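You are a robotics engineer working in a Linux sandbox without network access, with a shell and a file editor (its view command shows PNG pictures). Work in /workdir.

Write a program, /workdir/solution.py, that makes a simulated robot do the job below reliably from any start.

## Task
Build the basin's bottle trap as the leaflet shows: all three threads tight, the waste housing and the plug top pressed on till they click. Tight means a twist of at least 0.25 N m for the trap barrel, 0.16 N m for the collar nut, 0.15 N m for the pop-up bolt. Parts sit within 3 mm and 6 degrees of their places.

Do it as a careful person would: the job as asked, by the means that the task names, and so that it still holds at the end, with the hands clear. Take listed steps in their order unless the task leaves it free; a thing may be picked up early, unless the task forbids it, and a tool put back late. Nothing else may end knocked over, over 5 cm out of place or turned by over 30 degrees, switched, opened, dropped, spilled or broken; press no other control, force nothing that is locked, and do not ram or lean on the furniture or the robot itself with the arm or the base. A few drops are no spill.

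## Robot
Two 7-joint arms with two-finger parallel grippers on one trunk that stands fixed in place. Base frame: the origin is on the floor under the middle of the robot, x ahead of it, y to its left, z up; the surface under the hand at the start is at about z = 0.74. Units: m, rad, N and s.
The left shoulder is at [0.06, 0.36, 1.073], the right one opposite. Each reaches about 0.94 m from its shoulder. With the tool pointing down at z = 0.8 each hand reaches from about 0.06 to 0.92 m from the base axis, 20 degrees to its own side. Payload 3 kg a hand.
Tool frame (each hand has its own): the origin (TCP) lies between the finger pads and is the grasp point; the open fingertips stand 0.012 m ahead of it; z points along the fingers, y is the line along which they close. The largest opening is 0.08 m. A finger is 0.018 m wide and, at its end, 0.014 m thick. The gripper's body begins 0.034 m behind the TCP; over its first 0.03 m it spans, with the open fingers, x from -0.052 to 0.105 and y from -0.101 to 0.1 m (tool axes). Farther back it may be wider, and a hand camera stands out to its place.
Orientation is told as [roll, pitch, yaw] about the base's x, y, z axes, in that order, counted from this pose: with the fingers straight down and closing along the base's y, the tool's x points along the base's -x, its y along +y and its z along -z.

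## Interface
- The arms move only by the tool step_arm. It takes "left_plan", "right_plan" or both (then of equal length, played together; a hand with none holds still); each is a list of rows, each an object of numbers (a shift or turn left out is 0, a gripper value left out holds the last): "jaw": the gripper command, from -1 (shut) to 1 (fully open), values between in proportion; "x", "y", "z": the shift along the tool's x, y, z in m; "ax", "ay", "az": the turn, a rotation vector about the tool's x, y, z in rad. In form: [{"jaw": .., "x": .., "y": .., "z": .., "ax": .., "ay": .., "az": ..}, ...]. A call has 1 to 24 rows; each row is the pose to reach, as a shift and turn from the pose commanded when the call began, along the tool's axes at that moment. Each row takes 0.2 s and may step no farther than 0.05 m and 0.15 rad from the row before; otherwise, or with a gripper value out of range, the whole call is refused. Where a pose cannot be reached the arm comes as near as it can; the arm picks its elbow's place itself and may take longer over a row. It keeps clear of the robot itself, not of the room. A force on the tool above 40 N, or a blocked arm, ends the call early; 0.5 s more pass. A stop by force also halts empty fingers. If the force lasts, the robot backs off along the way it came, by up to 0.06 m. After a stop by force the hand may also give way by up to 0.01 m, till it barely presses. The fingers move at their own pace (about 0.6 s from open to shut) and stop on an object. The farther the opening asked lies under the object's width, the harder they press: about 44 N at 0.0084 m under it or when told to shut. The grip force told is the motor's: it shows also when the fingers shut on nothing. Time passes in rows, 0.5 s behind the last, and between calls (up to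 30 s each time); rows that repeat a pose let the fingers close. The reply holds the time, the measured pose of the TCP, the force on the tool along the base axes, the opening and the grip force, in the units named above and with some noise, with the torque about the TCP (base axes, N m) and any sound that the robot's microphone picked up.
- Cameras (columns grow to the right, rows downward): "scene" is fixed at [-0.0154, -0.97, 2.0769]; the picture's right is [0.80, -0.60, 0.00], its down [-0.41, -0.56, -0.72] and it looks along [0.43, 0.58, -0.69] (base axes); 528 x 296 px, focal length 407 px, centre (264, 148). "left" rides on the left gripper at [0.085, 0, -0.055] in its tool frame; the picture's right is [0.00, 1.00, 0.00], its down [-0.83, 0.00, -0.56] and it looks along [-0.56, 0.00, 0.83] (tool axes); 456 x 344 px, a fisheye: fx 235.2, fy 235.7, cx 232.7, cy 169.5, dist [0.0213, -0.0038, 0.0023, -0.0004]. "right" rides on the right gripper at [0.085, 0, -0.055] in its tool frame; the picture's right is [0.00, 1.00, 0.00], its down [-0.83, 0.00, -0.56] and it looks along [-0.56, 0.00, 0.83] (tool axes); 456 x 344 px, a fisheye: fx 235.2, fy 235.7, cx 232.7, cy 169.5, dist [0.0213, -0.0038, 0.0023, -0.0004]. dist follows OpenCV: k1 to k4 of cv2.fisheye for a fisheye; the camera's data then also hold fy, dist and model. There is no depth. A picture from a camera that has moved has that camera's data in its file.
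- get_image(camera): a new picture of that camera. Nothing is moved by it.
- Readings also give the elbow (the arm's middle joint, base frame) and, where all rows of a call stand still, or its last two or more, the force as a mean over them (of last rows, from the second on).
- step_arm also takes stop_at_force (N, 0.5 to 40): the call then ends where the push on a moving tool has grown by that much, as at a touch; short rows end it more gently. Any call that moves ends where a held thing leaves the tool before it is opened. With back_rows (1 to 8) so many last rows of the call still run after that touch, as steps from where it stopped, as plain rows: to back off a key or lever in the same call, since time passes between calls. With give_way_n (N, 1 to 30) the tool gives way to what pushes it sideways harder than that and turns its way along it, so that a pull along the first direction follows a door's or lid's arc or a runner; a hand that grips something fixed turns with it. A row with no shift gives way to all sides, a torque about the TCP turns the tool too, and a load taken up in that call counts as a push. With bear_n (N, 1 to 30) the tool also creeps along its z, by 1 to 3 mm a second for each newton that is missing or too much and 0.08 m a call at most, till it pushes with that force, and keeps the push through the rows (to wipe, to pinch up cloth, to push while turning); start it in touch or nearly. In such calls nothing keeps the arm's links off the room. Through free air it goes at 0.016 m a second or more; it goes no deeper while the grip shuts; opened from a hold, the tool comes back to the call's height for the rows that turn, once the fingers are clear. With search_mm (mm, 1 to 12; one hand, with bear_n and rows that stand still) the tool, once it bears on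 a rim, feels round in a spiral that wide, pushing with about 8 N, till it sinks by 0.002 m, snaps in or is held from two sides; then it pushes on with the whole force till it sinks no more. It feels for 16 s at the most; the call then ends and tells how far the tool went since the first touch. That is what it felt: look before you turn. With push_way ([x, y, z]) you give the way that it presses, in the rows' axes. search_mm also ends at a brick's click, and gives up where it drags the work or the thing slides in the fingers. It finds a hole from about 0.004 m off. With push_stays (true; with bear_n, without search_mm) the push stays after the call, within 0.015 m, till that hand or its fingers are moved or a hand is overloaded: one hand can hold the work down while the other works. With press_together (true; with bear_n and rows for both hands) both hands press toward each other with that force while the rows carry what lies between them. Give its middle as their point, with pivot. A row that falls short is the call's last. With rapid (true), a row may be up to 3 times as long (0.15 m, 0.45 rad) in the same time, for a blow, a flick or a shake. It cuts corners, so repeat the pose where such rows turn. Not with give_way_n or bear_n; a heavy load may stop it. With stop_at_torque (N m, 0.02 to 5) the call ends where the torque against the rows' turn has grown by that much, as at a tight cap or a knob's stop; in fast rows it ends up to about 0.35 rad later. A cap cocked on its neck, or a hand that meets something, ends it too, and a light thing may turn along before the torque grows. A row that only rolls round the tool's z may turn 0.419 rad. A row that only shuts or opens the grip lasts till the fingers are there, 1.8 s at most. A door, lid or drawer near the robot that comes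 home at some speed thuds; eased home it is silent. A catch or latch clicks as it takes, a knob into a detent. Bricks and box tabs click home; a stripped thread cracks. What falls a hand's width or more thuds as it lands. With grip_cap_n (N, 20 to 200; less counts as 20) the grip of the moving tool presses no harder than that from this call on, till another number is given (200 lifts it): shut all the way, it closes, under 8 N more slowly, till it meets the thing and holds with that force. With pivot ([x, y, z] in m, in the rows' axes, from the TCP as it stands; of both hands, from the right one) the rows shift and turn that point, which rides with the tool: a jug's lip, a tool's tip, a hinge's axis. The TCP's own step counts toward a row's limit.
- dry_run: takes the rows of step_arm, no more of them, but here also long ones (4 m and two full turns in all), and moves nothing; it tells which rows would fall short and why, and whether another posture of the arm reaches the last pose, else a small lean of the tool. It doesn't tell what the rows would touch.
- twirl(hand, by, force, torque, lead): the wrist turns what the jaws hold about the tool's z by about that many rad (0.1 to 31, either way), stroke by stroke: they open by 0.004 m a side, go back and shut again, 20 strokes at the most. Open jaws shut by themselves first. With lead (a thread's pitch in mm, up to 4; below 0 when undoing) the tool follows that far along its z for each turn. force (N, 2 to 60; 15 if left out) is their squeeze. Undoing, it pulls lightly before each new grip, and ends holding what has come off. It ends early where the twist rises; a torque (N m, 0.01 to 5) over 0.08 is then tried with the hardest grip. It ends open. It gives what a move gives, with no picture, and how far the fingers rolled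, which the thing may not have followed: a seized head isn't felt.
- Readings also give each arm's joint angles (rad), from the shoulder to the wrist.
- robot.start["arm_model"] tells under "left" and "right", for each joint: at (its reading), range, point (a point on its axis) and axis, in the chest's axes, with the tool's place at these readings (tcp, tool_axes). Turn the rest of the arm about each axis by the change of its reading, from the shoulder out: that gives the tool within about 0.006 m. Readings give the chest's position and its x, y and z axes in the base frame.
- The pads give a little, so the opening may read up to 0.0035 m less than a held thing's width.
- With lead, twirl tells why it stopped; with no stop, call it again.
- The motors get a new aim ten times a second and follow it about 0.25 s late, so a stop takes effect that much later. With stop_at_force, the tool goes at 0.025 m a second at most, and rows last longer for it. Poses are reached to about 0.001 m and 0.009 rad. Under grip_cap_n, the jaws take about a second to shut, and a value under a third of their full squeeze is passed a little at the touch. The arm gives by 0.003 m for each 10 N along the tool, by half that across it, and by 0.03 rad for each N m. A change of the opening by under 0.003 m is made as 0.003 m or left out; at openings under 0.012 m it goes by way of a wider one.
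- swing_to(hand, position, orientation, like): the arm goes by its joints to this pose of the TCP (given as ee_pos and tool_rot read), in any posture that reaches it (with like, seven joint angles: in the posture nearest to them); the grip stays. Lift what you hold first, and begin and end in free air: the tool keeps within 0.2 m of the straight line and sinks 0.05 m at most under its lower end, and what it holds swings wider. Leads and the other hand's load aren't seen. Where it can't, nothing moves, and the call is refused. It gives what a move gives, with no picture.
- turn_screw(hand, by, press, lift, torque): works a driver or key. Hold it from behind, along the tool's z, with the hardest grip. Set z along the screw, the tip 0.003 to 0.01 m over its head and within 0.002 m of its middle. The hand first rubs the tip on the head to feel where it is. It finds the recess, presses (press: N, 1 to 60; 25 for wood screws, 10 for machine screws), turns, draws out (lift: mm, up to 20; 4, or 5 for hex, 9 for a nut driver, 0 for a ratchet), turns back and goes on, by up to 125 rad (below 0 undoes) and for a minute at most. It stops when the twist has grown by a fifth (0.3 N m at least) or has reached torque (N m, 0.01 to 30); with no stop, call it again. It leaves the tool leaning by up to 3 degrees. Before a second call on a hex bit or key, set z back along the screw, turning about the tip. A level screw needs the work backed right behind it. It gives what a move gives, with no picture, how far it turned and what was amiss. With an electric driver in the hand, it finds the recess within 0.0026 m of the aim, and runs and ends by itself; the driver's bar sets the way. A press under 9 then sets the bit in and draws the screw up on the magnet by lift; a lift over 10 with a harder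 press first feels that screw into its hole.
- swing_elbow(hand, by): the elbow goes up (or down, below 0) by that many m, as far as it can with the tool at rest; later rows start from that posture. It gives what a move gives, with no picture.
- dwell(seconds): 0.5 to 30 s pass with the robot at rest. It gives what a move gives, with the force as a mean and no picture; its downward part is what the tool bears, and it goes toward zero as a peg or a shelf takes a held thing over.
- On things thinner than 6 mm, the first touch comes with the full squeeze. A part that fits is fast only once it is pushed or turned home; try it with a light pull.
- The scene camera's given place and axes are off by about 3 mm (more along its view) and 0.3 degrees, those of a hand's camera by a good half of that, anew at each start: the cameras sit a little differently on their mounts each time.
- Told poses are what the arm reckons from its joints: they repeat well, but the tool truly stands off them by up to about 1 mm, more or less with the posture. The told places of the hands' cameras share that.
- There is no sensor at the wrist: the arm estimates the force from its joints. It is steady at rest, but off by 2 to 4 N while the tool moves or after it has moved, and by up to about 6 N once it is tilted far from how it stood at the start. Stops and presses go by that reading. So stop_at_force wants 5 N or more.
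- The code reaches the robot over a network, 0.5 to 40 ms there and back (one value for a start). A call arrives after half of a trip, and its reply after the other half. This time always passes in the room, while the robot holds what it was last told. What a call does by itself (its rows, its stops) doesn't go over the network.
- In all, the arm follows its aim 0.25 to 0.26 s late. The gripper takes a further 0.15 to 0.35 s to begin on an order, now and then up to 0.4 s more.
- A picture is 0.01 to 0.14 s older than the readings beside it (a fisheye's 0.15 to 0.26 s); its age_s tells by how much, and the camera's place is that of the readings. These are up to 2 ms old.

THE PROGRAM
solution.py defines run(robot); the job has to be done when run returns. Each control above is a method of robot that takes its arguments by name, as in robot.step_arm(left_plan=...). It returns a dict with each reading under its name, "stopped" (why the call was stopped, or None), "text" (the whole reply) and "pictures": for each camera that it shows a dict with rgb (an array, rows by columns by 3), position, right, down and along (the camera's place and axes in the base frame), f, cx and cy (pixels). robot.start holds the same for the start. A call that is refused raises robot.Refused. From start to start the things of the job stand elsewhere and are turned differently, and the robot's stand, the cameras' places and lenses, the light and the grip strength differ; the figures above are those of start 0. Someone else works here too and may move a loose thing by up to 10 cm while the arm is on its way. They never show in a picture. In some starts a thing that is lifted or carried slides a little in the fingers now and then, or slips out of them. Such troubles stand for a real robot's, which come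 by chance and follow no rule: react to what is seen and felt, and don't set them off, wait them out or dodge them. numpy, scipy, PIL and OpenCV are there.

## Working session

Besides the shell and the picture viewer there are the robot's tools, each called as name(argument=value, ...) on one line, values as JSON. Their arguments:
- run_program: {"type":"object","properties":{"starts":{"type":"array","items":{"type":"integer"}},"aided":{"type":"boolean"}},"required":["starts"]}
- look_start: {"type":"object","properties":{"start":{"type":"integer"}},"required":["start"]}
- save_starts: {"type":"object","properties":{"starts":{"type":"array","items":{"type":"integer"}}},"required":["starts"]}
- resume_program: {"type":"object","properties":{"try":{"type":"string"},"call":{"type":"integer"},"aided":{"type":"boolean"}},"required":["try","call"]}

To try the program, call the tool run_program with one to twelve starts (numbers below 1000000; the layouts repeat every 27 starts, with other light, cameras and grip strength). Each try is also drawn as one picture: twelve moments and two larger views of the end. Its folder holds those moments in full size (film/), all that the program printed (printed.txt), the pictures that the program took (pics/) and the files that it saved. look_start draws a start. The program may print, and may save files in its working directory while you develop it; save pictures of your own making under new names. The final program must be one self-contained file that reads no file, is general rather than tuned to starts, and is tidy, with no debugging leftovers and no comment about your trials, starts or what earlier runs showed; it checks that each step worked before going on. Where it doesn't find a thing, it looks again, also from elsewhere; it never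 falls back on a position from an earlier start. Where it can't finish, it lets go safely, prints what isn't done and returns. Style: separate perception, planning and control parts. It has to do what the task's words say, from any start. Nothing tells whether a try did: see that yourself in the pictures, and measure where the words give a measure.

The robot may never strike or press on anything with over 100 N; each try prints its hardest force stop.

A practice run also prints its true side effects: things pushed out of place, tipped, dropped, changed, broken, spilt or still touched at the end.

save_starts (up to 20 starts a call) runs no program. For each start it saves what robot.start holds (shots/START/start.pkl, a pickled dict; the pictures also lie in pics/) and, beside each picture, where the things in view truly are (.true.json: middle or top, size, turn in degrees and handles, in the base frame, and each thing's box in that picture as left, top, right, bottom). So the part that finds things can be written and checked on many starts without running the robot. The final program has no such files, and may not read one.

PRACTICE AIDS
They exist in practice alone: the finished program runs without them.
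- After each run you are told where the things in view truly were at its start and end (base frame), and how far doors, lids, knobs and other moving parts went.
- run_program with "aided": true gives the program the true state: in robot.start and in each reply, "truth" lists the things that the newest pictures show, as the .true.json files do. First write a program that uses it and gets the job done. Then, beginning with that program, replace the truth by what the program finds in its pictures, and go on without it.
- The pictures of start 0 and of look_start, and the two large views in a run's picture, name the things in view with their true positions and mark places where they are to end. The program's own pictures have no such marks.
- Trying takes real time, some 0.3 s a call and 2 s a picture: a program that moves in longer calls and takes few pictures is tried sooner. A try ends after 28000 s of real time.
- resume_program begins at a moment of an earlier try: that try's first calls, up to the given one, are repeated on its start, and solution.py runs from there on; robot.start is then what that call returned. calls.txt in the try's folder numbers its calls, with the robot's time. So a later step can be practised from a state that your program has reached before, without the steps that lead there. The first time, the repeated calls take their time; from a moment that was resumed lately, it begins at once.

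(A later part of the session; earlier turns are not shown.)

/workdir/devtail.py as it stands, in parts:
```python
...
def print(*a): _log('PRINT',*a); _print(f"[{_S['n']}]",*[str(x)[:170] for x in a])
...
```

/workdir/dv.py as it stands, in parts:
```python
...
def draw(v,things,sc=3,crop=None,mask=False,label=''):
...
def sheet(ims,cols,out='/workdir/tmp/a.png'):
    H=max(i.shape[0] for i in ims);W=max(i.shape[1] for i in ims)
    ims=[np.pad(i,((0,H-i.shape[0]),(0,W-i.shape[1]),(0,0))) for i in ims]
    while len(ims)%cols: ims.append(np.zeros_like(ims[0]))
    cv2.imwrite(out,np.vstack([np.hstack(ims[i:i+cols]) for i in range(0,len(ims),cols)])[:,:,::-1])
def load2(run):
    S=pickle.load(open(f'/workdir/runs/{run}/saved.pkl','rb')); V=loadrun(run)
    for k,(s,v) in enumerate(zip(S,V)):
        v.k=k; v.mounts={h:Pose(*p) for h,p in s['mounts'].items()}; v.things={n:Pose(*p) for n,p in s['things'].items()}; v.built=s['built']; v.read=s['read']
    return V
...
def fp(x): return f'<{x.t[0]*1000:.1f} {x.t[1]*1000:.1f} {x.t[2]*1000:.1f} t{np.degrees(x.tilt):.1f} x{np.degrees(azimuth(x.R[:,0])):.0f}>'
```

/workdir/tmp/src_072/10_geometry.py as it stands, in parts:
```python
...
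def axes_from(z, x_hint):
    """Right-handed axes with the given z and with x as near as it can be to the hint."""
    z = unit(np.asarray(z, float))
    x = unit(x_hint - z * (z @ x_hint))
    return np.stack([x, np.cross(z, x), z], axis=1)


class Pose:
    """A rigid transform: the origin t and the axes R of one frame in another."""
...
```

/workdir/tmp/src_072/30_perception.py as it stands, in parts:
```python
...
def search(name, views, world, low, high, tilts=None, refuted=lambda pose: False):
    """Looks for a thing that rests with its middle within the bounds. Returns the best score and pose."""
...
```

```bash
cd /workdir; sed -n 1,215p src/60_job.py
```

```text
# ======================================================================
# The job
# ======================================================================

# Where each hand stands to look over the table, and the region in which the board is sought.
LOOKOUTS = {"right": ((0.704, -0.06), (0.754, -0.22), (0.704, -0.38)),
            "left": ((0.704, 0.42), (0.754, 0.26), (0.704, 0.10))}
LOOKOUT_Z, LOOKOUT_PITCH = 0.941, 0.316
BOARD_REGION = (np.array([0.6, -0.25]), np.array([0.93, 0.25]))
LIKELY = 0.46


class Scout:
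    """Takes the hand cameras to where they see the things, and keeps the world up to date.

    close_views names the loose parts that need no further look, with the views in which they were seen from close by.
    """

    def __init__(self, hands):
        self.hands, self.rig, self.planner, self.world = hands, hands.rig, hands.planner, hands.world
        self.close_views, self.misses = {}, []

    def look_over_table(self, shift=0 * Z):
        views = []
        for hand, places in LOOKOUTS.items():
            for x, y in places:
                tool = Pose([x, y, LOOKOUT_Z], pointing(np.pi, LOOKOUT_PITCH)).shifted(shift)
                for rise in (0.0, 0.05, 0.1):
                    if np.isfinite(self.planner.costs(self.world, hand, [[tool.shifted(rise * Z)]], 0.08)[0]):
                        self.hands.travel(hand, tool.shifted(rise * Z), 0.08)
                        views.append(self.rig.look(hand))
                        break
        return views

    def look_from_all_sides(self):
        """Views of the board's middle with each hand turned four ways."""
        views = []
        for hand, side in zip(HANDS, (1, -1)):
            for yaw in (1.5, 0.2, -1.1, -2.4):
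                place = self.world.board(np.array([0, 0.17 * side, 0.137]))
                self.hands.travel(hand, Pose([min(place[0] - 0.03, 0.72), *place[1:]], pointing(np.pi + side * yaw)))
                views.append(self.rig.look(hand))
        return views

    def table_bounds(self):
        return self.world.board.t[:2] - BOARD_HALF - 0.1, self.world.board.t[:2] + BOARD_HALF + 0.1

    def survey(self):
        """Finds the board, corrects the cameras' mounts and finds all the parts."""
        world = self.world
        for shift in (0 * Z, 0.04 * Z - 0.06 * X):
            views = self.look_over_table(shift)
            board = find_board(views, *BOARD_REGION)
            if board:
                break
        else:
            raise Setback("the board with the holder is not to be seen")
        world.set_board(board)
        score, base = settle("base", Pose(board.t), best_views(views, board.t, 4), world.others())
        if score > DOUBTFUL:
            world.things["base"] = upright(base).at_height(BOARD_Z)
        for name, place in zip(("seal", "gasket"), RAILS):
            self.seek(name, views, board.t[:2] + place - 0.03, board.t[:2] + place + 0.03)
        calibrate(views + self.look_from_all_sides(), world)
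        for name in set(RINGS) & set(world.things):
            world.lay(name, world.things[name])
        for name in RESTS:
            if name not in world.things:
                self.seek(name, views, *self.table_bounds())
        self.close_views = {name: [] for name in world.loose() if world.stands_plainly(name)}

    def seek(self, name, views, low, high, last=None, least=DOUBTFUL):
        """Searches the views for a part, but not where close looks have twice missed it. Returns whether it's found."""
        def refuted(pose):
            return sum(each == name and pose.gap(missed)[0] < 0.02 for each, missed in self.misses) > 1

        score, pose = search(name, views, self.world, low, high, refuted=refuted)
        if score > least:
            self.world.lay(name, as_before(name, last or self.world.board, pose))
            self.close_views.pop(name, None)
        return score > least

    def look_at(self, point, distance, count=2, views=(), worth=lambda tool: 0.0, **angles):
        """Views of a point from so many different sides, the given views among them. A hand with a load holds still."""
        busy = [hand for hand in HANDS if self.hands.loads[hand]]
        beside = (self.rig.pose(busy[0]), self.rig.width(busy[0])) if busy else None
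        options = self.planner.viewpoints(self.world, point, distance, beside, **angles)
        options, views = [option for option in options if option[1] not in busy], list(views)

        def effort(option):
            cost, hand, tool = option
            sight = unit(point - (tool @ CAMERA).t)
            sameness = sum(max(0.8 - between(sight, unit(point - view.camera.t)), 0) for view in views)
            way, angle = self.rig.pose(hand).gap(tool)
            return cost + way + 0.15 * angle + 0.6 * (not self.hands.at_work[hand]) + 6 * sameness - worth(tool)

        for _ in range(count + 3):
            if not options or len(views) >= count:
                break
            _, hand, tool = min(options, key=effort)
            options = [option for option in options if option[1] != hand or option[2].gap(tool)[1] > 0.3]
            try:
                self.hands.travel(hand, tool, 0.08, alone=not busy)
                views.append(self.rig.look(hand))
            except Setback as setback:
                print(f"No view from there: {setback}")
        return views

    def look_at_load(self, view):
        """A hand's view of its load, and one by the other hand if that has a way there."""
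        (name, grasp, _), helper = self.hands.loads[view.hand], other(view.hand)
        self.world.things[name] = view.tool @ grasp.tool.inverse()
        try:
            views = self.look_at(self.world.middle(name), 0.19, 2, [view], pitches=(-18, -34, -50, 90))
            if self.hands.at_work[helper]:
                self.hands.park(helper)
            return views
        finally:
            del self.world.things[name]

    def check_load(self, view):
        """Takes over how a hand holds its load. Returns how well the view bears that out."""
        name, grasp, _ = self.hands.loads[view.hand]
        score, held = fit_held(name, grasp.tool.inverse(), [view])
        if name in RINGS and score < SURE:
            tipped = fit_slid(name, grasp.tool.inverse(), [view])
            if tipped[0] > 1.3 * score:
                score, held = tipped
        if score > 0.25:
            self.hands.hold_as(view.hand, held)
        return score

    def check_slide(self, view):
        """Like check_load; but where the load seems to have slid, the other hand's camera has to bear that out."""
        name, grasp, _ = self.hands.loads[view.hand]
        held, near = grasp.tool.inverse(), self.check_load(view)
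        score, slid = fit_slid(name, held, [view])
        if score > 1.2 * near and (np.array(held.gap(slid)) > (0.002, 0.06)).any():
            views = self.look_at_load(view)
            score, slid = fit_slid(name, held, views)
            if score > max((1.15 if len(views) > 1 else 1.8) * fit_held(name, held, views)[0], 0.25):
                self.hands.hold_as(view.hand, slid)

    def sees_taker_risen(self, hand, lift):
        """Whether the part of the trap that takes a hand's load has come up with the load by this lift."""
        world, views = self.world, self.look_at_load(self.rig.look(hand))
        load = (self.hands.loads[hand].name, self.hands.load_pose(hand))
        name = STEPS[load[0]].taker
        low, high = (settle(name, each.things[name], views, [*each.others(name), load], AT_HEIGHT, known=True)[0]
                     for each in (world, world.with_trap(lambda pose: pose.shifted(lift * Z))))
        return high > max(low, 0.3)

    def find(self, name, last):
        """Finds a part that is not where it was thought to be: first round its last pose, then all over the table."""
        if last:
            place = last(SHAPES[name].middle)[:2]
            views = self.look_at(np.r_[place, BOARD_Z + 0.03], 0.25, pitches=(0, 18, 34))
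            if self.seek(name, views, place - 0.13, place + 0.13, last, LIKELY):
                return
        for shift in (0 * Z, 0.04 * Z - 0.06 * X):
            if self.seek(name, self.look_over_table(shift), *self.table_bounds(), last):
                return
        raise Setback(f"the {name} is not to be seen")

    def inspect(self, name):
        """Looks closely at a part that does not plainly stand on the board, or that was lost."""
        world, pose, middle = self.world, self.world.things[name], self.world.middle(name)
        if name in self.close_views:
            return
        views = self.look_at(middle, 0.16)
        score, pose = refit(name, pose, views, world) if views else (0.0, pose)
        if score < SURE and views:
            found = search(name, views, world, middle[:2] - 0.025, middle[:2] + 0.025)
            score, pose = max((score, pose), found, key=itemgetter(0))
        if score < DOUBTFUL:
            self.misses.append((name, world.things[name]))
            raise Setback(f"the {name} is not where it was")
        if name in ("barrel", *HOLDS_UPSIDE_DOWN):
            pose = either_way(name, pose, views, world)[1]
        world.lay(name, as_before(name, world.things[name], pose))
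        if name == "bolt":
            self.find_bolt_thread()
        self.close_views[name] = views

    def find_bolt_thread(self):
        """Tells the bolt's two ends apart by the ripple of its thread."""
        world, ripples = self.world, np.zeros((0, 2))
        for distance in (0.075, 0.085, 0.1):
            pose, middle = world.things["bolt"], world.middle("bolt")
            views = self.look_at(middle, distance, 1, pitches=(0, -10, 10), bearings=(0.0, 0.2, 0.4),
                                 worth=lambda tool: -8 * abs(unit((tool @ CAMERA).t - middle) @ pose.axis))
            for view in views:
                score, near = settle("bolt", pose, [view], world.others("bolt"), known=True)
                if score < 0.25:
                    raise Setback("the bolt is not where it was")
                ends = (near, end_for_end("bolt", squared("bolt", near)))
                ripples = np.r_[ripples, [[thread_ripple(end, view) for end in ends]]]
            foot, head = np.nan_to_num(ripples, nan=0.0).max(axis=0, initial=0.0)
            if max(foot, head) > 2.5 * min(foot, head) > 0:
                break
        if head > foot:
            world.things["bolt"] = squared("bolt", end_for_end("bolt", world.things["bolt"]))

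    def confirm(self, name, views):
        """Checks that a loose part still rests as it was seen, and takes over its finer pose."""
        before, middle = self.world.things[name], self.world.middle(name)
        if self.world.is_at_trap(before):
            score, pose = settle(name, before, views, self.world.others(name), AT_HEIGHT, known=True)
        else:
            score, pose = refit(name, before, views, self.world)
            if DOUBTFUL < score < SURE and self.close_views.get(name):
                joint = refit(name, before, self.close_views[name] + views, self.world)
                score, pose = max((score, pose), joint, key=itemgetter(0))
```

```bash
cd /workdir; cat dv.py; ls runs/073_start486/pics | sed -n '1,3p'; ls runs/073_start486/pics | wc -l;  grep -n "get_image" runs/073_start486/calls.txt | awk '$1>0' | awk -F'[: ]' '$2>775 && $2<830' 
```

```text
import glob,pickle,numpy as np,cv2
def build(upto='99'):
    return ''.join(open(f).read() for f in sorted(glob.glob('/workdir/src/*.py')) if f.split('/')[-1][:2]<=upto)
exec(compile(build(),'built','exec'))
TN={'hair sieve':'sieve','base seal':'seal','dip tube':'tube','tube washer':'washer','waste gasket':'gasket','strainer flange':'flange','trap barrel':'barrel','collar nut':'nut','waste housing':'housing','pop-up bolt':'bolt','plug top':'plug','trap base':'base','grey draining board':'holder'}
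def rpy2R(r): return Rotation.from_euler('xyz',r).as_matrix()@np.diag([-1.,1,-1])
def tpose(t):
    n=TN[t['name']]; s=SHAPES[n]; c=np.array(t['centre']); y=np.radians(t['yaw'])
    if n=='holder': return Pose([c[0],c[1],BOARD_Z])
    if t['tilt']>60:
        a=heading(y-np.pi/2)*(-1 if n=='bolt' else 1); ti=np.radians(t['tilt']); a=a*np.sin(ti)+Z*np.cos(ti); R=axes_from(a,heading(y))
    else: R=axes_from(Z,heading(y))
    off=s.middle+(0.0175*X if n=='barrel' else 0)
    P=Pose(c-R@off,R)
    if t['tilt']==0 and abs(P.t[2]-BOARD_Z)<0.0012: P.t[2]=BOARD_Z
    return P
def loadrun(run):
    S=pickle.load(open(f'/workdir/runs/{run}/saved.pkl','rb')); mounts={h:Pose() for h in HANDS}; out=[]
    for s in S:
        h=s['cam']
        if h=='scene': continue
        r=s['read']; v=View(s['pic'],h,Pose(r[h+'_ee_pos'],rpy2R(r[h+'_tool_rot'])),r[h+'_width'],mounts)
        v.name=s['name']; v.rgb=s['pic']['rgb']; v.raw={TN[t['name']]:t for t in (s['truth'] or []) if t['name'] in TN}; v.truth={k:tpose(t) for k,t in v.raw.items()}; out.append(v)
    return out
def draw(v,things,sc=3,crop=None,mask=False,label=''):
    im=np.ascontiguousarray(v.rgb).copy()
    if mask: im[v.open_to<1]=(im[v.open_to<1]*0.7+np.array([60,0,60])).astype(np.uint8)
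    im=cv2.resize(im,None,fx=sc,fy=sc,interpolation=cv2.INTER_CUBIC)
    for n,p in things.items():
        c=Contour(v,n,p,things.items())
        for q,w in zip(c.pixels,c.weights):
            cv2.circle(im,tuple(np.rint(((q+0.5)*sc-0.5)*16).astype(int)),16,(255,0,0) if w>0.4 else (255,0,255),-1,cv2.LINE_AA,4)
    if crop is not None:
        c,r=crop; u=((v.project(c)+0.5)*sc).astype(int); r=int(r*sc); im=np.pad(im,((r,r),(r,r),(0,0)))
        u=np.clip(u,0,np.array(im.shape[1::-1])-2*r); im=im[u[1]:u[1]+2*r,u[0]:u[0]+2*r]
    im=np.ascontiguousarray(im[::-1,::-1]); cv2.putText(im,label,(4,16),0,0.55,(255,255,0),2); return im
def sheet(ims,cols,out='/workdir/tmp/a.png'):
    H=max(i.shape[0] for i in ims);W=max(i.shape[1] for i in ims)
    ims=[np.pad(i,((0,H-i.shape[0]),(0,W-i.shape[1]),(0,0))) for i in ims]
    while len(ims)%cols: ims.append(np.zeros_like(ims[0]))
    cv2.imwrite(out,np.vstack([np.hstack(ims[i:i+cols]) for i in range(0,len(ims),cols)])[:,:,::-1])
def load2(run):
    S=pickle.load(open(f'/workdir/runs/{run}/saved.pkl','rb')); V=loadrun(run)
    for k,(s,v) in enumerate(zip(S,V)):
        v.k=k; v.mounts={h:Pose(*p) for h,p in s['mounts'].items()}; v.things={n:Pose(*p) for n,p in s['things'].items()}; v.built=s['built']; v.read=s['read']
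    return V
def wld(v):
    w=World(); w.things=dict(v.things); w.built=list(v.built); w.board=Pose(w.things['holder'].t,turn(Z*(azimuth(w.things['peg'].t-w.things['holder'].t)-np.arctan2(.32,.06)))); return w
def byname(V,*ns): return [next(v for v in V if int(v.name)==n) for n in ns]
def start_of(run):
    return pickle.load(open(sorted(glob.glob(f'/workdir/runs/{run}/state*.pkl'))[0],'rb'))['start']
def fp(x): return f'<{x.t[0]*1000:.1f} {x.t[1]*1000:.1f} {x.t[2]*1000:.1f} t{np.degrees(x.tilt):.1f} x{np.degrees(azimuth(x.R[:,0])):.0f}>'
000_left.json
000_left.png
000_right.json
606
779:779 1245.6 s get_image
783:783 1253.2 s get_image
786:786 1255.6 s get_image
799:799 1273.9 s get_image
803:803 1279.1 s get_image
811:811 1293.5 s get_image
821:821 1303.8 s get_image
824:824 1307.7 s get_image
827:827 1311.7 s get_image
```

```bash
cd /workdir; cat > tmp/b1.py <<'E'
from dv import *
ims=[]
for run,ns in (('073_start486',(779,783,786)),('073_start492',(662,666,669))):
    V=load2(run)
    print([v.name for v in V if abs(int(v.name)-ns[1])<8])
    for v in V:
        if ns[0]<=int(v.name)<=ns[2]:
            held=Pose(np.array([-0.0414,0,0.0031]),axes_from(X,Y)) 
            g=v.tool@held
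            print(v.name,v.hand,fp(v.tool),fp(g),v.rgb.mean(),np.percentile(v.rgb.max(axis=2),95))
            ims.append(draw(v,{'bolt':g},1,label=v.name))
sheet(ims,3)
E
PYTHONPATH=. python tmp/b1.py; grep -n "BRIGHT" -A3 src/30_perception.py | head -30
```

```text
12:BRIGHT = 185
13-STILL = np.zeros((1, 3))
14-# How far a fit may shift and turn a thing: a loose one, one on its floor, one that rests level there,
15-# one on the trap, and one on the trap whose height is known.
--
38:        image *= max(BRIGHT / np.percentile(image[self.open_to > 1][::5].mean(axis=1), 90), 1)
39-        sample = image[self.open_to > 1][::5] + 10
40-        image /= np.median(sample / sample.mean(axis=1, keepdims=True), axis=0)
41-        red, green, blue = np.moveaxis(image, 2, 0)Traceback (most recent call last):
  File "/workdir/tmp/b1.py", line 1, in <module>
    from dv import *
  File "/workdir/dv.py", line 1, in <module>
    import glob,pickle,numpy as np,cv2
ModuleNotFoundError: No module named 'cv2'
```

View /workdir/tmp/a.png

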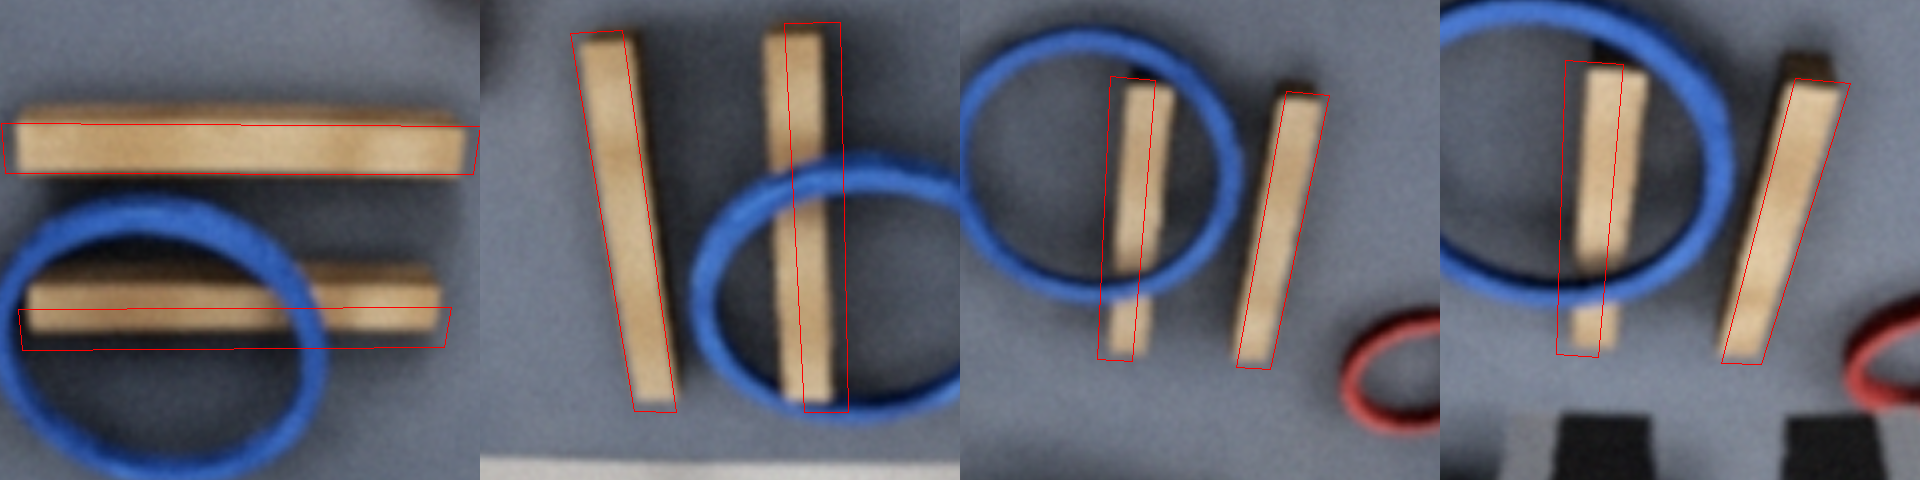

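```bash
cd /workdir; sed -i '1i import sys; sys.path.insert(0,"/workdir")' tmp/b1.py; python tmp/b1.py
```

```text
['779', '783', '786']
779 right <835.7 -330.2 784.7 t179.8 x-111> <850.8 -291.7 781.5 t89.9 x159> 124.16960551815585 185.0
783 right <735.6 72.0 1005.4 t90.0 x160> <738.7 71.8 964.0 t0.0 x-93> 136.1950989392085 235.0
786 right <737.1 74.4 1003.8 t90.1 x13> <739.7 72.8 962.4 t0.2 x-120> 140.12309601523188 243.0
['662', '666', '669']
662 right <825.1 -433.4 785.4 t180.0 x-59> <803.7 -398.0 782.3 t90.0 x-149> 146.8826818135455 196.0
666 right <739.3 -30.5 1002.2 t89.7 x-180> <742.6 -30.5 960.8 t0.3 x-89> 149.78860456616346 248.0
669 right <739.7 -28.1 1003.4 t89.9 x-170> <742.0 -30.3 962.0 t0.2 x-135> 140.9030434006528 229.0
```

View /workdir/tmp/a.png

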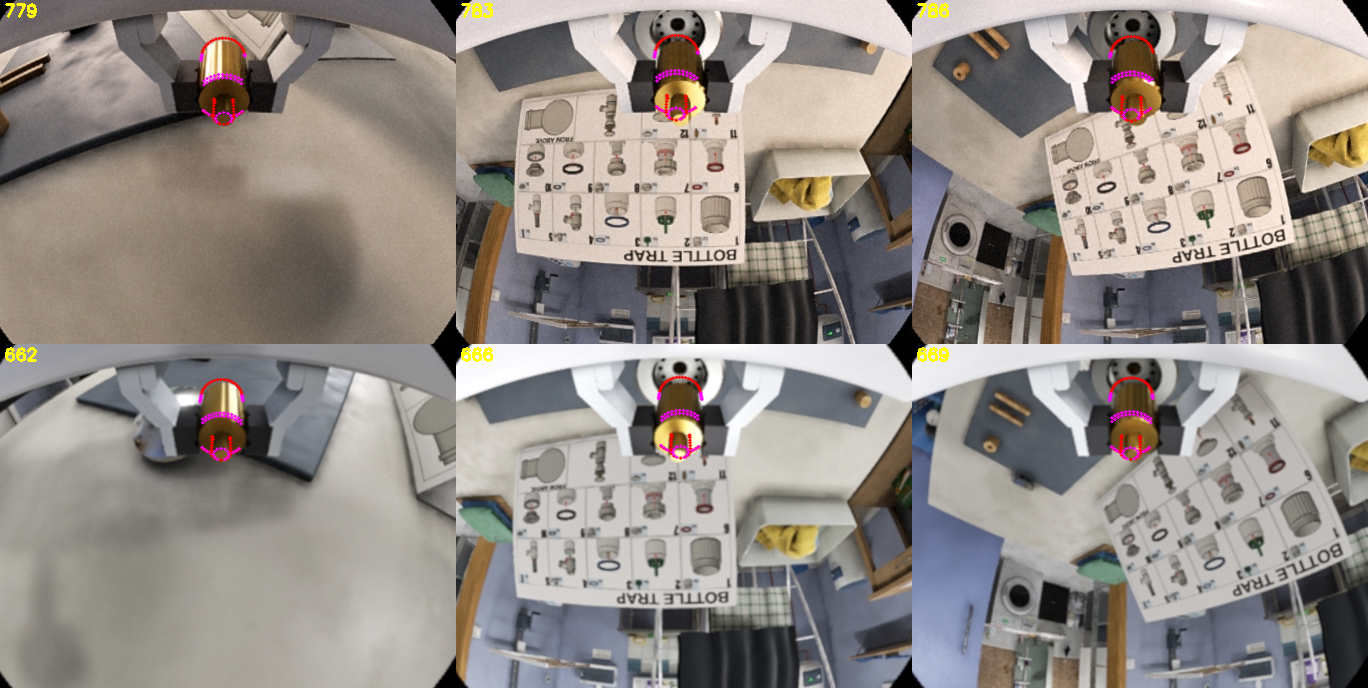

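```bash
cd /workdir; cat > tmp/slides.py <<'E'
import glob,re,numpy as np
def mid(l):
    m=re.search(r'mid\[([^\]]*)\] +TRUTH \[([^\]]*)\]',l)
    return None if not m else round(1000*float(np.linalg.norm(np.array(eval(m[1]))-np.array(eval(m[2])))),1)
def sc(l): return float(re.search(r'-> \(([\d.]+)',l)[1])
for f in sorted(glob.glob('/workdir/runs/0[5-7]*_start*/log.txt')):
    L=[re.sub(' +',' ',l) for l in open(f).read().split('\n') if not re.search(r' (travel|_leave|swing|strains) ',l)]
    for i,l in enumerate(L):
        if ' look_at ' in l and i and ' fit_slid ' in L[i-1] and ' 0.19 ' in l:
            j=next((k for k in range(i,i+5) if ' fit_slid ' in L[k]),None)
            if j is None: continue
            took=' hold_as ' in L[j+2]
            nv=len(re.findall(r'v\d+',L[j]))
            name=L[j].split('fit_slid ')[1].split()[0]
            if took or (mid(L[j+1]) or 0)>4 or name=='bolt':
                d=re.search(r' d\[([^\]]*)\] a([\d.]+)',L[j])
                print(f.split('/')[3],L[j].split()[0],name,'views',nv,'took' if took else '-',f'slid {sc(L[j]):.2f} err',mid(L[j]),f'held {sc(L[j+1]):.2f} err',mid(L[j+1]),np.round(np.array(eval(d[1]))*1000),d[2])
E
python tmp/slides.py; sed -n 215,330p src/60_job.py
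```

```text
051_start271 309 washer views 2 took slid 0.39 err 4.3 held 0.26 err 6.6 [-1. -1. -3.] 0.076
051_start275 139 barrel views 1 - slid 0.42 err 4.1 held 0.35 err 4.1 [-2. -0. -4.] 0.095
051_start276 698 bolt views 1 - slid 0.42 err 2.2 held 0.35 err 2.1 [-3.  0.  2.] 0.030
051_start289 720 bolt views 1 - slid 0.65 err 3.9 held 0.51 err 1.1 [3. 0. 6.] 0.112
051_start292 200 barrel views 2 took slid 0.42 err 6.2 held 0.32 err 4.3 [-1. -0. -4.] 0.056
051_start294 383 washer views 2 took slid 0.29 err 2.5 held 0.14 err 4.2 [-3. -0. -3.] 0.111
056_start304 169 barrel views 1 took slid 0.58 err 15.7 held 0.24 err 21.6 [ 5. -0. 32.] 0.276
056_start304 377 washer views 2 took slid 0.42 err 3.1 held 0.35 err 1.6 [-2.  0.  2.] 0.063
056_start304 961 bolt views 1 - slid 0.59 err 3.0 held 0.49 err 0.7 [-2.  0.  4.] 0.026
056_start309 198 barrel views 2 took slid 0.43 err 0.5 held 0.33 err 0.5 [-0.  0.  2.] 0.057
056_start309 782 bolt views 1 took slid 0.62 err 3.7 held 0.16 err 1.2 [ 4. -0.  6.] 0.094
056_start311 797 bolt views 1 - slid 0.50 err 3.0 held 0.33 err 2.9 [-5. -0.  2.] 0.011
056_start312 842 bolt views 2 took slid 0.40 err 3.7 held 0.29 err 2.2 [1. 0. 2.] 0.005
056_start314 779 bolt views 2 took slid 0.42 err 1.2 held 0.34 err 4.0 [-4.  0. -1.] 0.080
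056_start315 655 bolt views 1 - slid 0.29 err 6.0 held 0.18 err 1.3 [-3. -0.  4.] 0.004
056_start322 331 tube views 2 took slid 0.72 err 0.9 held 0.39 err 4.2 [-4. -0.  3.] 0.028
058_start325 158 barrel views 1 took slid 0.46 err 5.3 held 0.24 err 4.8 [-4.  0. -7.] 0.093
058_start325 687 bolt views 1 took slid 0.52 err 2.8 held 0.13 err 2.1 [1. 0. 6.] 0.062
058_start327 729 bolt views 2 - slid 0.46 err 3.2 held 0.39 err 2.8 [-1.  0.  3.] 0.041
058_start328 97 sieve views 2 took slid 0.57 err 0.4 held 0.36 err 4.6 [-1.  0.  5.] 0.015
058_start328 842 bolt views 1 - slid 0.30 err 16.8 held 0.24 err 3.5 [-1.  0. 37.] 0.698
058_start330 917 plug views 2 took slid 0.56 err 1.9 held 0.40 err 0.7 [ 0. -0.  2.] 0.009
058_start334 680 bolt views 2 - slid 0.30 err 1.9 held 0.26 err 0.4 [ 1.  0. -4.] 0.073
058_start343 702 bolt views 1 - slid 0.64 err 2.2 held 0.53 err 1.3 [2. 0. 3.] 0.052
058_start345 99 sieve views 2 took slid 0.50 err 1.7 held 0.31 err 3.9 [ 2. -0.  3.] 0.013
059_start350 294 barrel views 1 took slid 0.43 err 2.2 held 0.22 err 5.6 [-6.  0. -3.] 0.061
060_start367 444 nut views 2 took slid 0.64 err 2.0 held 0.24 err 4.8 [-0.  0.  5.] 0.012
060_start367 786 bolt views 2 - slid 0.33 err 1.7 held 0.30 err 1.1 [ 0. -0. -3.] 0.071
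060_start369 138 barrel views 1 - slid 0.50 err 38.0 held 0.33 err 34.3 [-13.  -0.  12.] 0.036
060_start375 161 barrel views 1 - slid 0.43 err 38.4 held 0.31 err 34.7 [-5. -0. 21.] 0.205
060_start377 228 barrel views 1 - slid 0.37 err 12.3 held 0.22 err 16.5 [-6.  0. 41.] 0.408
060_start377 871 bolt views 2 - slid 0.39 err 0.8 held 0.36 err 1.0 [-1.  0.  2.] 0.022
061_start364 1021 bolt views 1 - slid 0.31 err 16.0 held 0.24 err 1.3 [-13.   0.   1.] 0.269
062_start392 723 bolt views 1 - slid 0.53 err 4.1 held 0.41 err 3.9 [-5.  0.  4.] 0.004
062_start395 723 bolt views 2 took slid 0.38 err 1.5 held 0.30 err 1.5 [-3.  0. -3.] 0.080
062_start398 834 plug views 2 took slid 0.55 err 2.3 held 0.38 err 0.1 [ 3. -0.  0.] 0.028
062_start400 649 bolt views 1 - slid 0.53 err 3.6 held 0.38 err 2.0 [-3. -0.  5.] 0.021
064_start441 698 bolt views 1 - slid 0.51 err 5.7 held 0.30 err 3.3 [-2.  0.  3.] 0.007
064_start449 908 bolt views 2 - slid 0.42 err 2.3 held 0.38 err 2.4 [-2.  0. -2.] 0.081
064_start457 860 bolt views 2 took slid 0.42 err 3.1 held 0.27 err 2.2 [-4. -0.  2.] 0.005
066_start409 963 washer views 2 took slid 0.55 err 2.1 held 0.47 err 1.6 [-2.  1.  3.] 0.084
071_start459 672 bolt views 1 - slid 0.29 err 10.0 held 0.20 err 2.9 [-10.   0.   4.] 0.064
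071_start466 625 flange views 2 took slid 0.55 err 3.4 held 0.46 err 2.1 [-4.  1.  2.] 0.011
071_start466 695 bolt views 2 took slid 0.32 err 3.2 held 0.26 err 2.2 [0. 0. 3.] 0.018
071_start468 779 bolt views 1 - slid 0.38 err 7.3 held 0.22 err 0.7 [-5. -0.  3.] 0.052
071_start470 847 bolt views 2 took slid 0.33 err 2.5 held 0.27 err 0.8 [ 1.  0. -5.] 0.096
071_start472 643 bolt views 1 - slid 0.39 err 5.0 held 0.25 err 0.9 [-5.  0.  2.] 0.012
071_start476 778 bolt views 2 - slid 0.40 err 2.5 held 0.38 err 0.8 [3. 0. 1.] 0.071
071_start479 844 plug views 2 took slid 0.55 err 0.6 held 0.45 err 0.7 [-1.  0.  0.] 0.147
071_start484 793 bolt views 1 - slid 0.52 err 4.5 held 0.41 err 1.6 [-3. -0.  4.] 0.003
073_start486 786 bolt views 1 took slid 0.28 err 18.0 held 0.15 err 2.0 [-14.   0.   6.] 0.144
073_start489 653 flange views 2 took slid 0.50 err 1.1 held 0.38 err 2.0 [-1.  0. -1.] 0.010
073_start492 669 bolt views 1 took slid 0.30 err 14.1 held 0.16 err 3.1 [-13.  -0.   8.] 0.072
073_start497 722 bolt views 2 took slid 0.34 err 1.8 held 0.28 err 0.3 [ 1. -0. -4.] 0.093
073_start505 812 bolt views 1 - slid 0.42 err 10.5 held 0.29 err 1.5 [ 8. -0. 25.] 0.499
073_start511 415 nut views 1 took slid 0.71 err 1.3 held 0.18 err 7.3 [7. 1. 3.] 0.095
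                score, pose = max((score, pose), joint, key=itemgetter(0))
        if score < DOUBTFUL:
            raise Setback(f"the {name} is not where it was")
        self.world.things[name] = pose
        if np.linalg.norm(self.world.middle(name) - middle) > 0.008 or before.gap(pose)[1] > 0.25:
            raise Setback(f"the {name} rests otherwise than was thought")

    def aim_at(self, name, views, screens=()):
        """Takes over the place of a part on the trap, whose height is known. Returns whether the views show it."""
        world = self.world
        score, pose = settle(name, world.things[name], views, [*world.others(name), *screens], AT_HEIGHT, known=True)
        if score > DOUBTFUL:
            world.things[name] = pose
        return score > DOUBTFUL

    def track(self, name, views):
        """Takes over the pose of a part on the trap, at whatever height. Returns whether the views show it."""
        score, pose = fit_on_trap(name, views, self.world) if views else (0.0, None)
        seen = score > SEEN_ON_TRAP.get(name, DOUBTFUL)
        if seen:
            heights = BOARD_Z + np.array([STEPS[name].seat, STEPS[name].rest])
            errors = np.abs(heights - pose.t[2])
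            self.world.things[name] = pose.at_height(heights[errors.argmin()]) if errors.min() < 0.0015 else pose
        return seen

    def track_outlet(self, views):
        """Takes over where the barrel's outlet points."""
        score, pose = fit_on_trap("barrel", views, self.world)
        if score > DOUBTFUL:
            self.world.things["barrel"] = Pose(self.world.things["barrel"].t, upright(pose).R)

    def relocate(self, name, last=None):
        """Finds a part that last had this pose; if that is at the trap or not known, it may sit there."""
        world = self.world
        if not last or world.is_at_trap(last):
            world.things[name] = world.place_for(name, STEPS[name].rest)
            if self.track(name, self.look_at_trap(name, 3)):
                return
        world.things.pop(name, None)
        self.find(name, last)

    def look_at_trap(self, name, count=2, views=()):
        top = self.world.place_for(name, STEPS[name].rest + SHAPES[name].height).t
        return self.look_at(top, 0.16 if name == "barrel" else 0.13, count, views)

    def sees_on_trap(self, name, views=()):
        """Whether a part sits on the trap, as seen from two sides and in doubt from four."""
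        for count in (2, 4):
            views = self.look_at_trap(name, count, views)
            if self.track(name, views) and self.world.is_put_on(name):
                return True
        return False


class Job:
    """The leaflet's steps, each with its checks and its ways out of trouble."""

    def __init__(self, robot):
        self.rig, self.planner, self.world = Rig(robot), Planner(robot.start), World()
        self.hands = Hands(self.rig, self.planner, self.world)
        self.scout = Scout(self.hands)
        self.handled, self.done, self.fastened, self.doubted = None, [], set(), set()

    def build(self):
        self.attempt(self.scout.survey, "finding the parts")
        for name in STEPS:
            if name == "sieve":
                self.clear_ahead()
            self.attempt(partial(self.build_up_to, name), f"fitting the {name}")

    def build_up_to(self, last):
        """Does the steps up to this part's that are not done, or that have come undone."""
        while last not in self.done:
            name = list(STEPS)[len(self.done)]
            self.install(name)
            self.done.append(name)

    def attempt(self, action, what, tries=12):
        """Does something till it works, setting things right after each setback."""
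        self.planner.shunned.clear()
        for k in range(tries):
            try:
                if k:
                    self.recover()
                return action()
            except Setback as setback:
                print(f"While {what}: {setback}")
        raise Setback(f"gave up {what}")

    def free_hands(self):
        """Sets down what the hands carry and draws them back from what they touch."""
        rig, hands = self.rig, self.hands
        for hand in sorted(HANDS, key=lambda hand: (hands.loads[hand] is not None, -rig.pose(hand).axis[2])):
            load = hands.loads[hand]
            if load and rig.holds(hand, load.grasp.width):
                self.raise_load(hand, rig.pose(hand))
                self.set_down(hand)
            elif hands.at_work[hand]:
                width = load.grasp.opening if load else rig.width(hand)
                gripping = rig.readings[f"{hand}_finger_force"] > 8 and width > 0.002
                near = min(self.planner.hand_room(self.world, [rig.pose(hand)], width)[:2]) < 0.01
                if load or gripping or near:
                    hands.let_go(hand, min(width + 0.009 * gripping, 0.08), 0.04)

    def recover(self):
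        """Frees the hands and finds the part that was being handled; after trouble at the trap, checks the trap."""
        world, name = self.world, self.handled
        carried = (self.hands.load_pose(hand) for hand in HANDS if self.hands.loads[hand])
        last = world.things.get(name) or next(carried, None)
        self.free_hands()
        if name in self.fastened:
            self.check_fastened(name)
        elif name:
            world.built = [built for built in world.built if built != name]
            if self.handled:
                self.scout.relocate(name, last)
```

```bash
cd /workdir; sed -n 350,425p src/30_perception.py; grep -n "def viewpoints" -A32 src/40_planning.py
```

```text
    """The poses of a ring that has tipped from a level pose by this tilt, its low side against its taker."""
    slide = SHAPES[name].radius * (1 - np.cos(tilt))
    return [level.turned(tilt * heading(spin), level.t).shifted(slide * heading(spin - np.pi / 2)) for spin in SPINS]


def fit_on_trap(name, views, world):
    """Fits a part that should sit on the trap's axis, at any height that it may have there and turned any way."""
    step, others, seat = STEPS[name], world.others(name), world.place_for(name, STEPS[name].seat)
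    last, name = world.things.get(name, seat), "stem" if name == "sieve" else name

    def fitted(start, spread):
        score, pose = settle(name, start, views, others, spread, known=True)
        return score * (colour_share(name, pose, views, others=others)[0] > 0.35), pose

    shifts = lattice([0.001 * X, 0.001 * Y, Z], (2, 2, 0))
    shifts = np.concatenate([shifts + z * Z for z in np.arange(0, step.entry - step.seat + 0.003, 0.0015)])
    guesses = [seat] if SHAPES[name].round else spun(seat, np.arange(0, 2 * np.pi, 0.07))
    starts = likeliest(name, guesses, shifts, views, others)
    straight = max((fitted(start, ON_TRAP) for start in starts), key=itemgetter(0))
    if straight[0] >= SURE:
        return straight
    starts = [starts[1], starts[1].at_height(BOARD_Z + step.entry)] + [last] * (last.tilt > 0.1)
    if name in RINGS:
        level, shifts = seat.at_height(BOARD_Z + step.entry - 0.006), lattice(0.0015 * np.eye(3), (2, 2, 2))
        starts += [likeliest(name, hanging_poses(name, level, tilt), shifts, views, others)[1]
                   for tilt in (0.01 / SHAPES[name].radius, 0.75)]
    askew = max((fitted(sharpen(name, start, views, others, 0.003, 0.16), FREE) for start in starts), key=itemgetter(0))
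    return askew if askew[0] > 1.25 * straight[0] else straight


def fit_lean(views, world):
    """The turn about its foot by which the trap, believed to stand upright, leans in the holder."""
    leans = lattice([0.015 * X, 0.015 * Y], (10, 10))
    scores = [sum(edge_score(name, world.things[name].turned(lean, world.board.t), views)[0, 0]
                  for name in world.built if name in ("barrel", "nut", "housing")) for lean in leans]
    return leans[np.argmax(scores)]


def thread_ripple(pose, view):
    """How strongly the picture ripples with the pitch of the bolt's thread at the bolt's foot."""
    heights = np.arange(0.002, 0.0105, 0.0001)
    bearings = azimuth(pose.local(view.camera.t)) + np.linspace(-0.9, 0.9, 13)
    points = pose(np.array([[0.004 * heading(b) + z * Z for z in heights] for b in bearings]))
    seen = view.shows(points) & ~SHAPES["bolt"].hides(pose.local(points).reshape(-1, 3),
                                                      pose.local(view.camera.t)).reshape(points.shape[:2])
    if seen.mean() < 0.5:
        return np.nan
    light = np.log(cv2.remap(view.light, view.project(points).astype(np.float32), None, cv2.INTER_CUBIC).clip(0) + 20)
    light -= cv2.blur(light, (int(round(THREADS["bolt"].pitch / 0.0001)) | 1, 1))
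    weights = seen * np.hanning(len(heights))
    waves = np.exp(2j * np.pi * np.outer(heights, np.linspace(0.92, 1.08, 5)) / THREADS["bolt"].pitch)
    lines = (light * weights) @ waves / weights.sum()
    return 100 * max(np.abs(np.exp(1j * lag * bearings) @ lines).max() for lag in np.arange(-3, 3.1, 0.5))


def best_views(views, point, count):
    """The nearest of the views that have the point in their picture."""
    near = [v for v in views if between(unit(point - v.camera.t), v.camera.axis) < 1.0]
    return sorted(near, key=lambda v: np.linalg.norm(point - v.camera.t) + 0.1 * (not v.shows(point)))[:count]


def resting_poses(name, tilt):
    """The thing's poses on a floor at height 0 with its middle over the origin, for a tilt in degrees."""
    shape, level = SHAPES[name], tilt in (0, 180)
    rolls = (0,) if shape.round or level else (np.pi / 2 - OUTLET_DIP, OUTLET_DIP - np.pi / 2)
    for yaw in np.linspace(0, 2 * np.pi, 1 if shape.round and level else 24, endpoint=False):
        for roll in rolls:
            R = turn(yaw * Z) @ turn(np.radians(tilt) * Y) @ turn(roll * Z)
            middle = R @ shape.middle
            yield Pose([-middle[0], -middle[1], -(shape.skin @ R[2]).min()], R)


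def nearest_rest(name, pose):
    """The axes nearest to the pose's with which a part stands or lies on a level floor."""
    up = pose.R[2]
    ups = [rest.R[2] for tilt in RESTS[name] if tilt % 90 < 5 for rest in resting_poses(name, tilt)]
553:    def viewpoints(self, world, point, distance, other_hand=None, pitches=(0, -18, 18, 34), bearings=(0.0,)):
554-        """Tool poses from which a hand's camera has a free view of a point: (cost, hand, tool) for each."""
555-        tools = []
556-        for spin, pitch, bearing in product(SPINS, np.radians(pitches), bearings):
557-            R = pointing(spin, pitch)
558-            sight = R @ turn(bearing * Y) @ CAMERA.axis
559-            eye = point - distance * sight
560-            line = point - np.outer(np.arange(0.04, distance, 0.01), sight)
561-            hidden = any(SHAPES[name].hides(pose.local(line[:1]), pose.local(eye))[0]
562-                         for name, pose in world.things.items() if name in world.built)
563-            if not (hidden or other_hand and hand_distance(line, *other_hand).min() < 0.015):
564-                tools.append(Pose(eye - R @ CAMERA.t, R))
565-        found = []
566-        for hand in HANDS:
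567-            costs = self.costs(world, hand, [[tool] for tool in tools], 0.08, (), other_hand, -0.005)
568-            found += [(cost + between(tool.axis, -Z), hand, tool)
569-                      for cost, tool in zip(costs, tools) if np.isfinite(cost)]
570-        return found
571-
572-    def routes(self, world, hand, start, goal, opening, load=None, near=(), other_hand=None):
573-        """Yields ways from one tool pose to another that keep clear of the world, the more direct ones first.
574-
575-        Away from its ends, a way keeps the hand and its load higher than any loose part stands.
576-        """
577-        arm = self.arms[hand]
578-        ends = np.minimum(*self.hand_room(world, [start, goal], opening, near, other_hand, load)[:2])
579-        joints = arm.solve([start, goal])[2]
580-        roll = (joints[1, 6] - joints[0, 6]) * np.sign(arm.axes[6, 2])
581-        swing = azimuth(goal.t - arm.shoulder) - azimuth(start.t - arm.shoulder)
582-        short = wrap(lean_and_spin(goal.R)[1] - lean_and_spin(start.R)[1])
583-        laps = sorted((0, -1, 1), key=lambda n: abs(short + 2 * np.pi * n - roll - swing))[:2]
584-        lying = [name for name in world.loose() if not world.is_at_trap(world.things[name])]
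585-        tops = max([BOARD_Z + 0.025, *map(world.top, lying)]) + 0.008
```

```bash
cd /workdir; sed -n 330,517p src/60_job.py
```

```text
                self.scout.relocate(name, last)
            if last and world.is_at_trap(last) and not world.is_at_trap(world.things[name]):
                self.check_last_step()
        self.handled = None

    def check_last_step(self):
        """Takes the last step back if its part no longer sits right."""
        name = self.done[-1] if self.done else None
        if name in self.fastened:
            self.check_fastened(name)
        elif name and not self.scout.sees_on_trap(name):
            self.world.built.remove(self.done.pop())
            self.handled = name
            self.scout.relocate(name, self.world.board)

    def check_fastened(self, name, views=()):
        """Checks a part that is fast on the trap; if it stands off its place, the whole trap may lean."""
        if not self.scout.sees_on_trap(name, views):
            self.straighten(name)
            self.check_on_trap(name)
        self.handled = None

    def clear_ahead(self):
        """Moves away the parts that the growing trap would put out of the hands' reach."""
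        world = self.world
        for name in world.loose():
            if list(STEPS).index(name) > list(STEPS).index("barrel") and world.aside(name) < 0.14:
                in_outlet_sweep = world.top(name) > BOARD_Z + 0.06 and world.aside(name) < 0.1
                if in_outlet_sweep or self.planner.will_be_blocked(world, name):
                    try:
                        self.attempt(partial(self.move_aside, name), f"moving the {name} aside", 4)
                    except Setback as setback:
                        print(f"Left for later: {setback}")
                        self.recover()

    def install(self, name):
        world = self.world
        if name not in world.built:
            if name not in world.things:
                self.scout.relocate(name)
            for stray in world.loose():
                if stray != name and world.is_at_trap(world.things[stray]):
                    self.move_aside(stray)
            if not (world.is_put_on(name) or world.is_at_trap(world.things[name]) and self.sits_after_all(name)):
                self.bring(name)
            world.built.append(name)
        if name in THREADS:
            self.run_down(name)
            self.tighten(name)
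        elif name in CLICKS:
            self.click_home(name)
        elif name in RINGS:
            self.seat_ring(name)

    def sits_after_all(self, name):
        """Looks again at a part that seemed to sit wrongly; a threaded one that leans is first set upright."""
        if self.scout.sees_on_trap(name):
            return True
        if name not in THREADS or not 0.05 < self.world.things[name].tilt < 0.3:
            return False
        self.world.built.append(name)
        self.handled = name
        self.straighten(name)
        self.world.built.remove(name)
        return self.scout.sees_on_trap(name)

    # Carrying

    def with_room(self, plan, point, spare=()):
        """The plan for the world as it is; if there is none, a loose part near the point is first moved aside."""
        world, result = self.world, plan(self.world)
        neighbours = [name for name in world.loose() if name not in spare]
        for name in sorted(neighbours, key=lambda name: np.linalg.norm(world.middle(name) - point))[:3]:
            if result is None and plan(world.changed(**{name: None})) is not None:
                self.move_aside(name, spare)
                result = plan(world)
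        if result is None:
            raise Setback("no hand has room there")
        return result

    def bring(self, name):
        """Takes a part to the trap, by way of a free spot if no grasp serves both where it is and there.

        A ring that tips between the pads is put down again and taken a little deeper.
        """
        deeper = 0.0
        for _ in range(5):
            self.handled = name
            self.scout.inspect(name)
            if is_upside_down(name, self.world.things[name]):
                self.turn_over(name)
            carry = self.planner.to_trap(self.world, name)
            if carry is None or carry.cost > 7:
                self.move_aside(name)
                continue
            self.fetch(name, carry.hand, carry.grasp._replace(tool=carry.grasp.tool.shifted(-deeper * Z)))
            if name not in RINGS or between(self.hands.loads[carry.hand].grasp.tool.R[2], carry.grasp.tool.R[2]) < 0.16:
                return self.put_on(carry.hand, name, carry.targets)
            self.set_down(carry.hand)
            deeper = min(deeper + 0.0007, 0.0014)
        raise Setback(f"no hand can take the {name} to the trap")

    def pick_up(self, name, spare=()):
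        """Takes a part with a grasp that serves to put it on a free spot. Returns the plan for that."""
        self.handled = name
        self.scout.inspect(name)
        carry = self.with_room(partial(self.planner.to_free_spot, name=name), self.world.middle(name), (name, *spare))
        self.fetch(name, carry.hand, carry.grasp)
        return carry

    def move_aside(self, name, spare=()):
        from_trap, steps = self.world.is_at_trap(self.world.things[name]), len(self.done)
        carry = self.pick_up(name, spare)
        self.set_down(carry.hand, carry.targets)
        if from_trap:
            self.check_last_step()
            if len(self.done) < steps:
                raise Setback(f"the step before has come undone with the {name}")

    def turn_over(self, name):
        """Passes a part that rests upside down from hand to hand and puts it down upright."""
        giver = self.pick_up(name).hand
        handover = self.planner.handover(self.world, giver, name, self.hands.loads[giver].grasp)
        if handover is None:
            raise Setback(f"the hands cannot pass the {name} between them")
        self.hands.pass_over(giver, *handover)
        self.set_down(other(giver))
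        self.handled = name

    def fetch(self, name, hand, grasp):
        """Hovers over a part, checks where it is, takes it and checks that the hand has it."""
        rig, hands, views = self.rig, self.hands, []
        self.handled, tool = name, self.world.things[name] @ grasp.tool
        hovers = [tool.backed(HOVER + 0.05), tool.backed(HOVER).shifted(0.05 * Z)]
        costs = self.planner.costs(self.world, hand, [[hover] for hover in hovers], grasp.opening)
        with hands.trying(hand, tool):
            for hover in ([hovers[costs.argmin()]] if np.isfinite(costs.min()) else []) + [tool.backed(HOVER)]:
                hands.travel(hand, hover, grasp.opening, [name])
                views.append(rig.look(hand))
                self.scout.confirm(name, views)
        hands.take(hand, name, grasp)
        rested = hands.loads[hand].rested
        score = self.scout.check_load(rig.look(hand))
        if self.world.is_at_trap(rested):
            if score < 0.22:
                self.put_back(hand, rested @ grasp.tool, f"the hand has taken something other than the {name}")
            self.raise_load(hand, rested @ grasp.tool)

    def put_back(self, hand, low, why):
        """Lowers a load to where the hand had this pose, lets go of it and ends the step."""
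        self.rig.feel(hand, low)
        name, grasp, _ = self.hands.loads[hand]
        self.world.things[name] = self.hands.load_pose(hand)
        self.hands.let_go(hand, release_opening(grasp))
        raise Setback(why)

    def best_target(self, hand, targets):
        name, grasp, _ = self.hands.loads[hand]
        costs = self.planner.put_costs(self.world, hand, name, grasp, targets, 0.003) if targets else np.array([np.inf])
        if not np.isfinite(costs.min()):
            raise Setback(f"the {name} cannot be put there as it is held")
        return targets[np.argmin(costs + [0.15 * self.rig.pose(hand).gap(t @ grasp.tool)[1] for t in targets])]

    def raise_load(self, hand, low):
        """Lifts a load clear of the trap if it is there; one that brings a part up from its low pose goes back."""
        rig, part = self.rig, self.hands.load_pose(hand)
        if self.world.is_at_trap(part):
            rig.move(hand, rig.pose(hand).shifted(max(self.world.trap_top() + OVER_TRAP - part.t[2], 0) * Z), 0.01)
            lift = rig.pose(hand).t[2] - low.t[2]
            if lift > 0.015 and self.scout.sees_taker_risen(hand, lift):
                self.put_back(hand, low, f"the {self.hands.loads[hand].name} is stuck on the trap")

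    def set_down(self, hand, planned=()):
        """Puts a hand's load on a free spot of the board."""
        rig, hands, world = self.rig, self.hands, self.world
        name, grasp, rested = hands.loads[hand]
        target = self.best_target(hand, self.planner.spots_for(world, hand, name, grasp, rested, planned))
        hands.travel(hand, (target @ grasp.tool).shifted(0.03 * Z))
        rig.feel(hand, (target @ grasp.tool).shifted(-0.006 * Z), 0.003)
        world.lay(name, dropped(name, hands.load_pose(hand), world))
        hands.let_go(hand, release_opening(grasp))
        self.scout.close_views[name] = views = [rig.look(hand)]
        score, pose = refit(name, world.things[name], views, world)
        if score < DOUBTFUL:
            raise Setback(f"the {name} did not stay where it was put")
        world.lay(name, pose)
        self.handled = None
```

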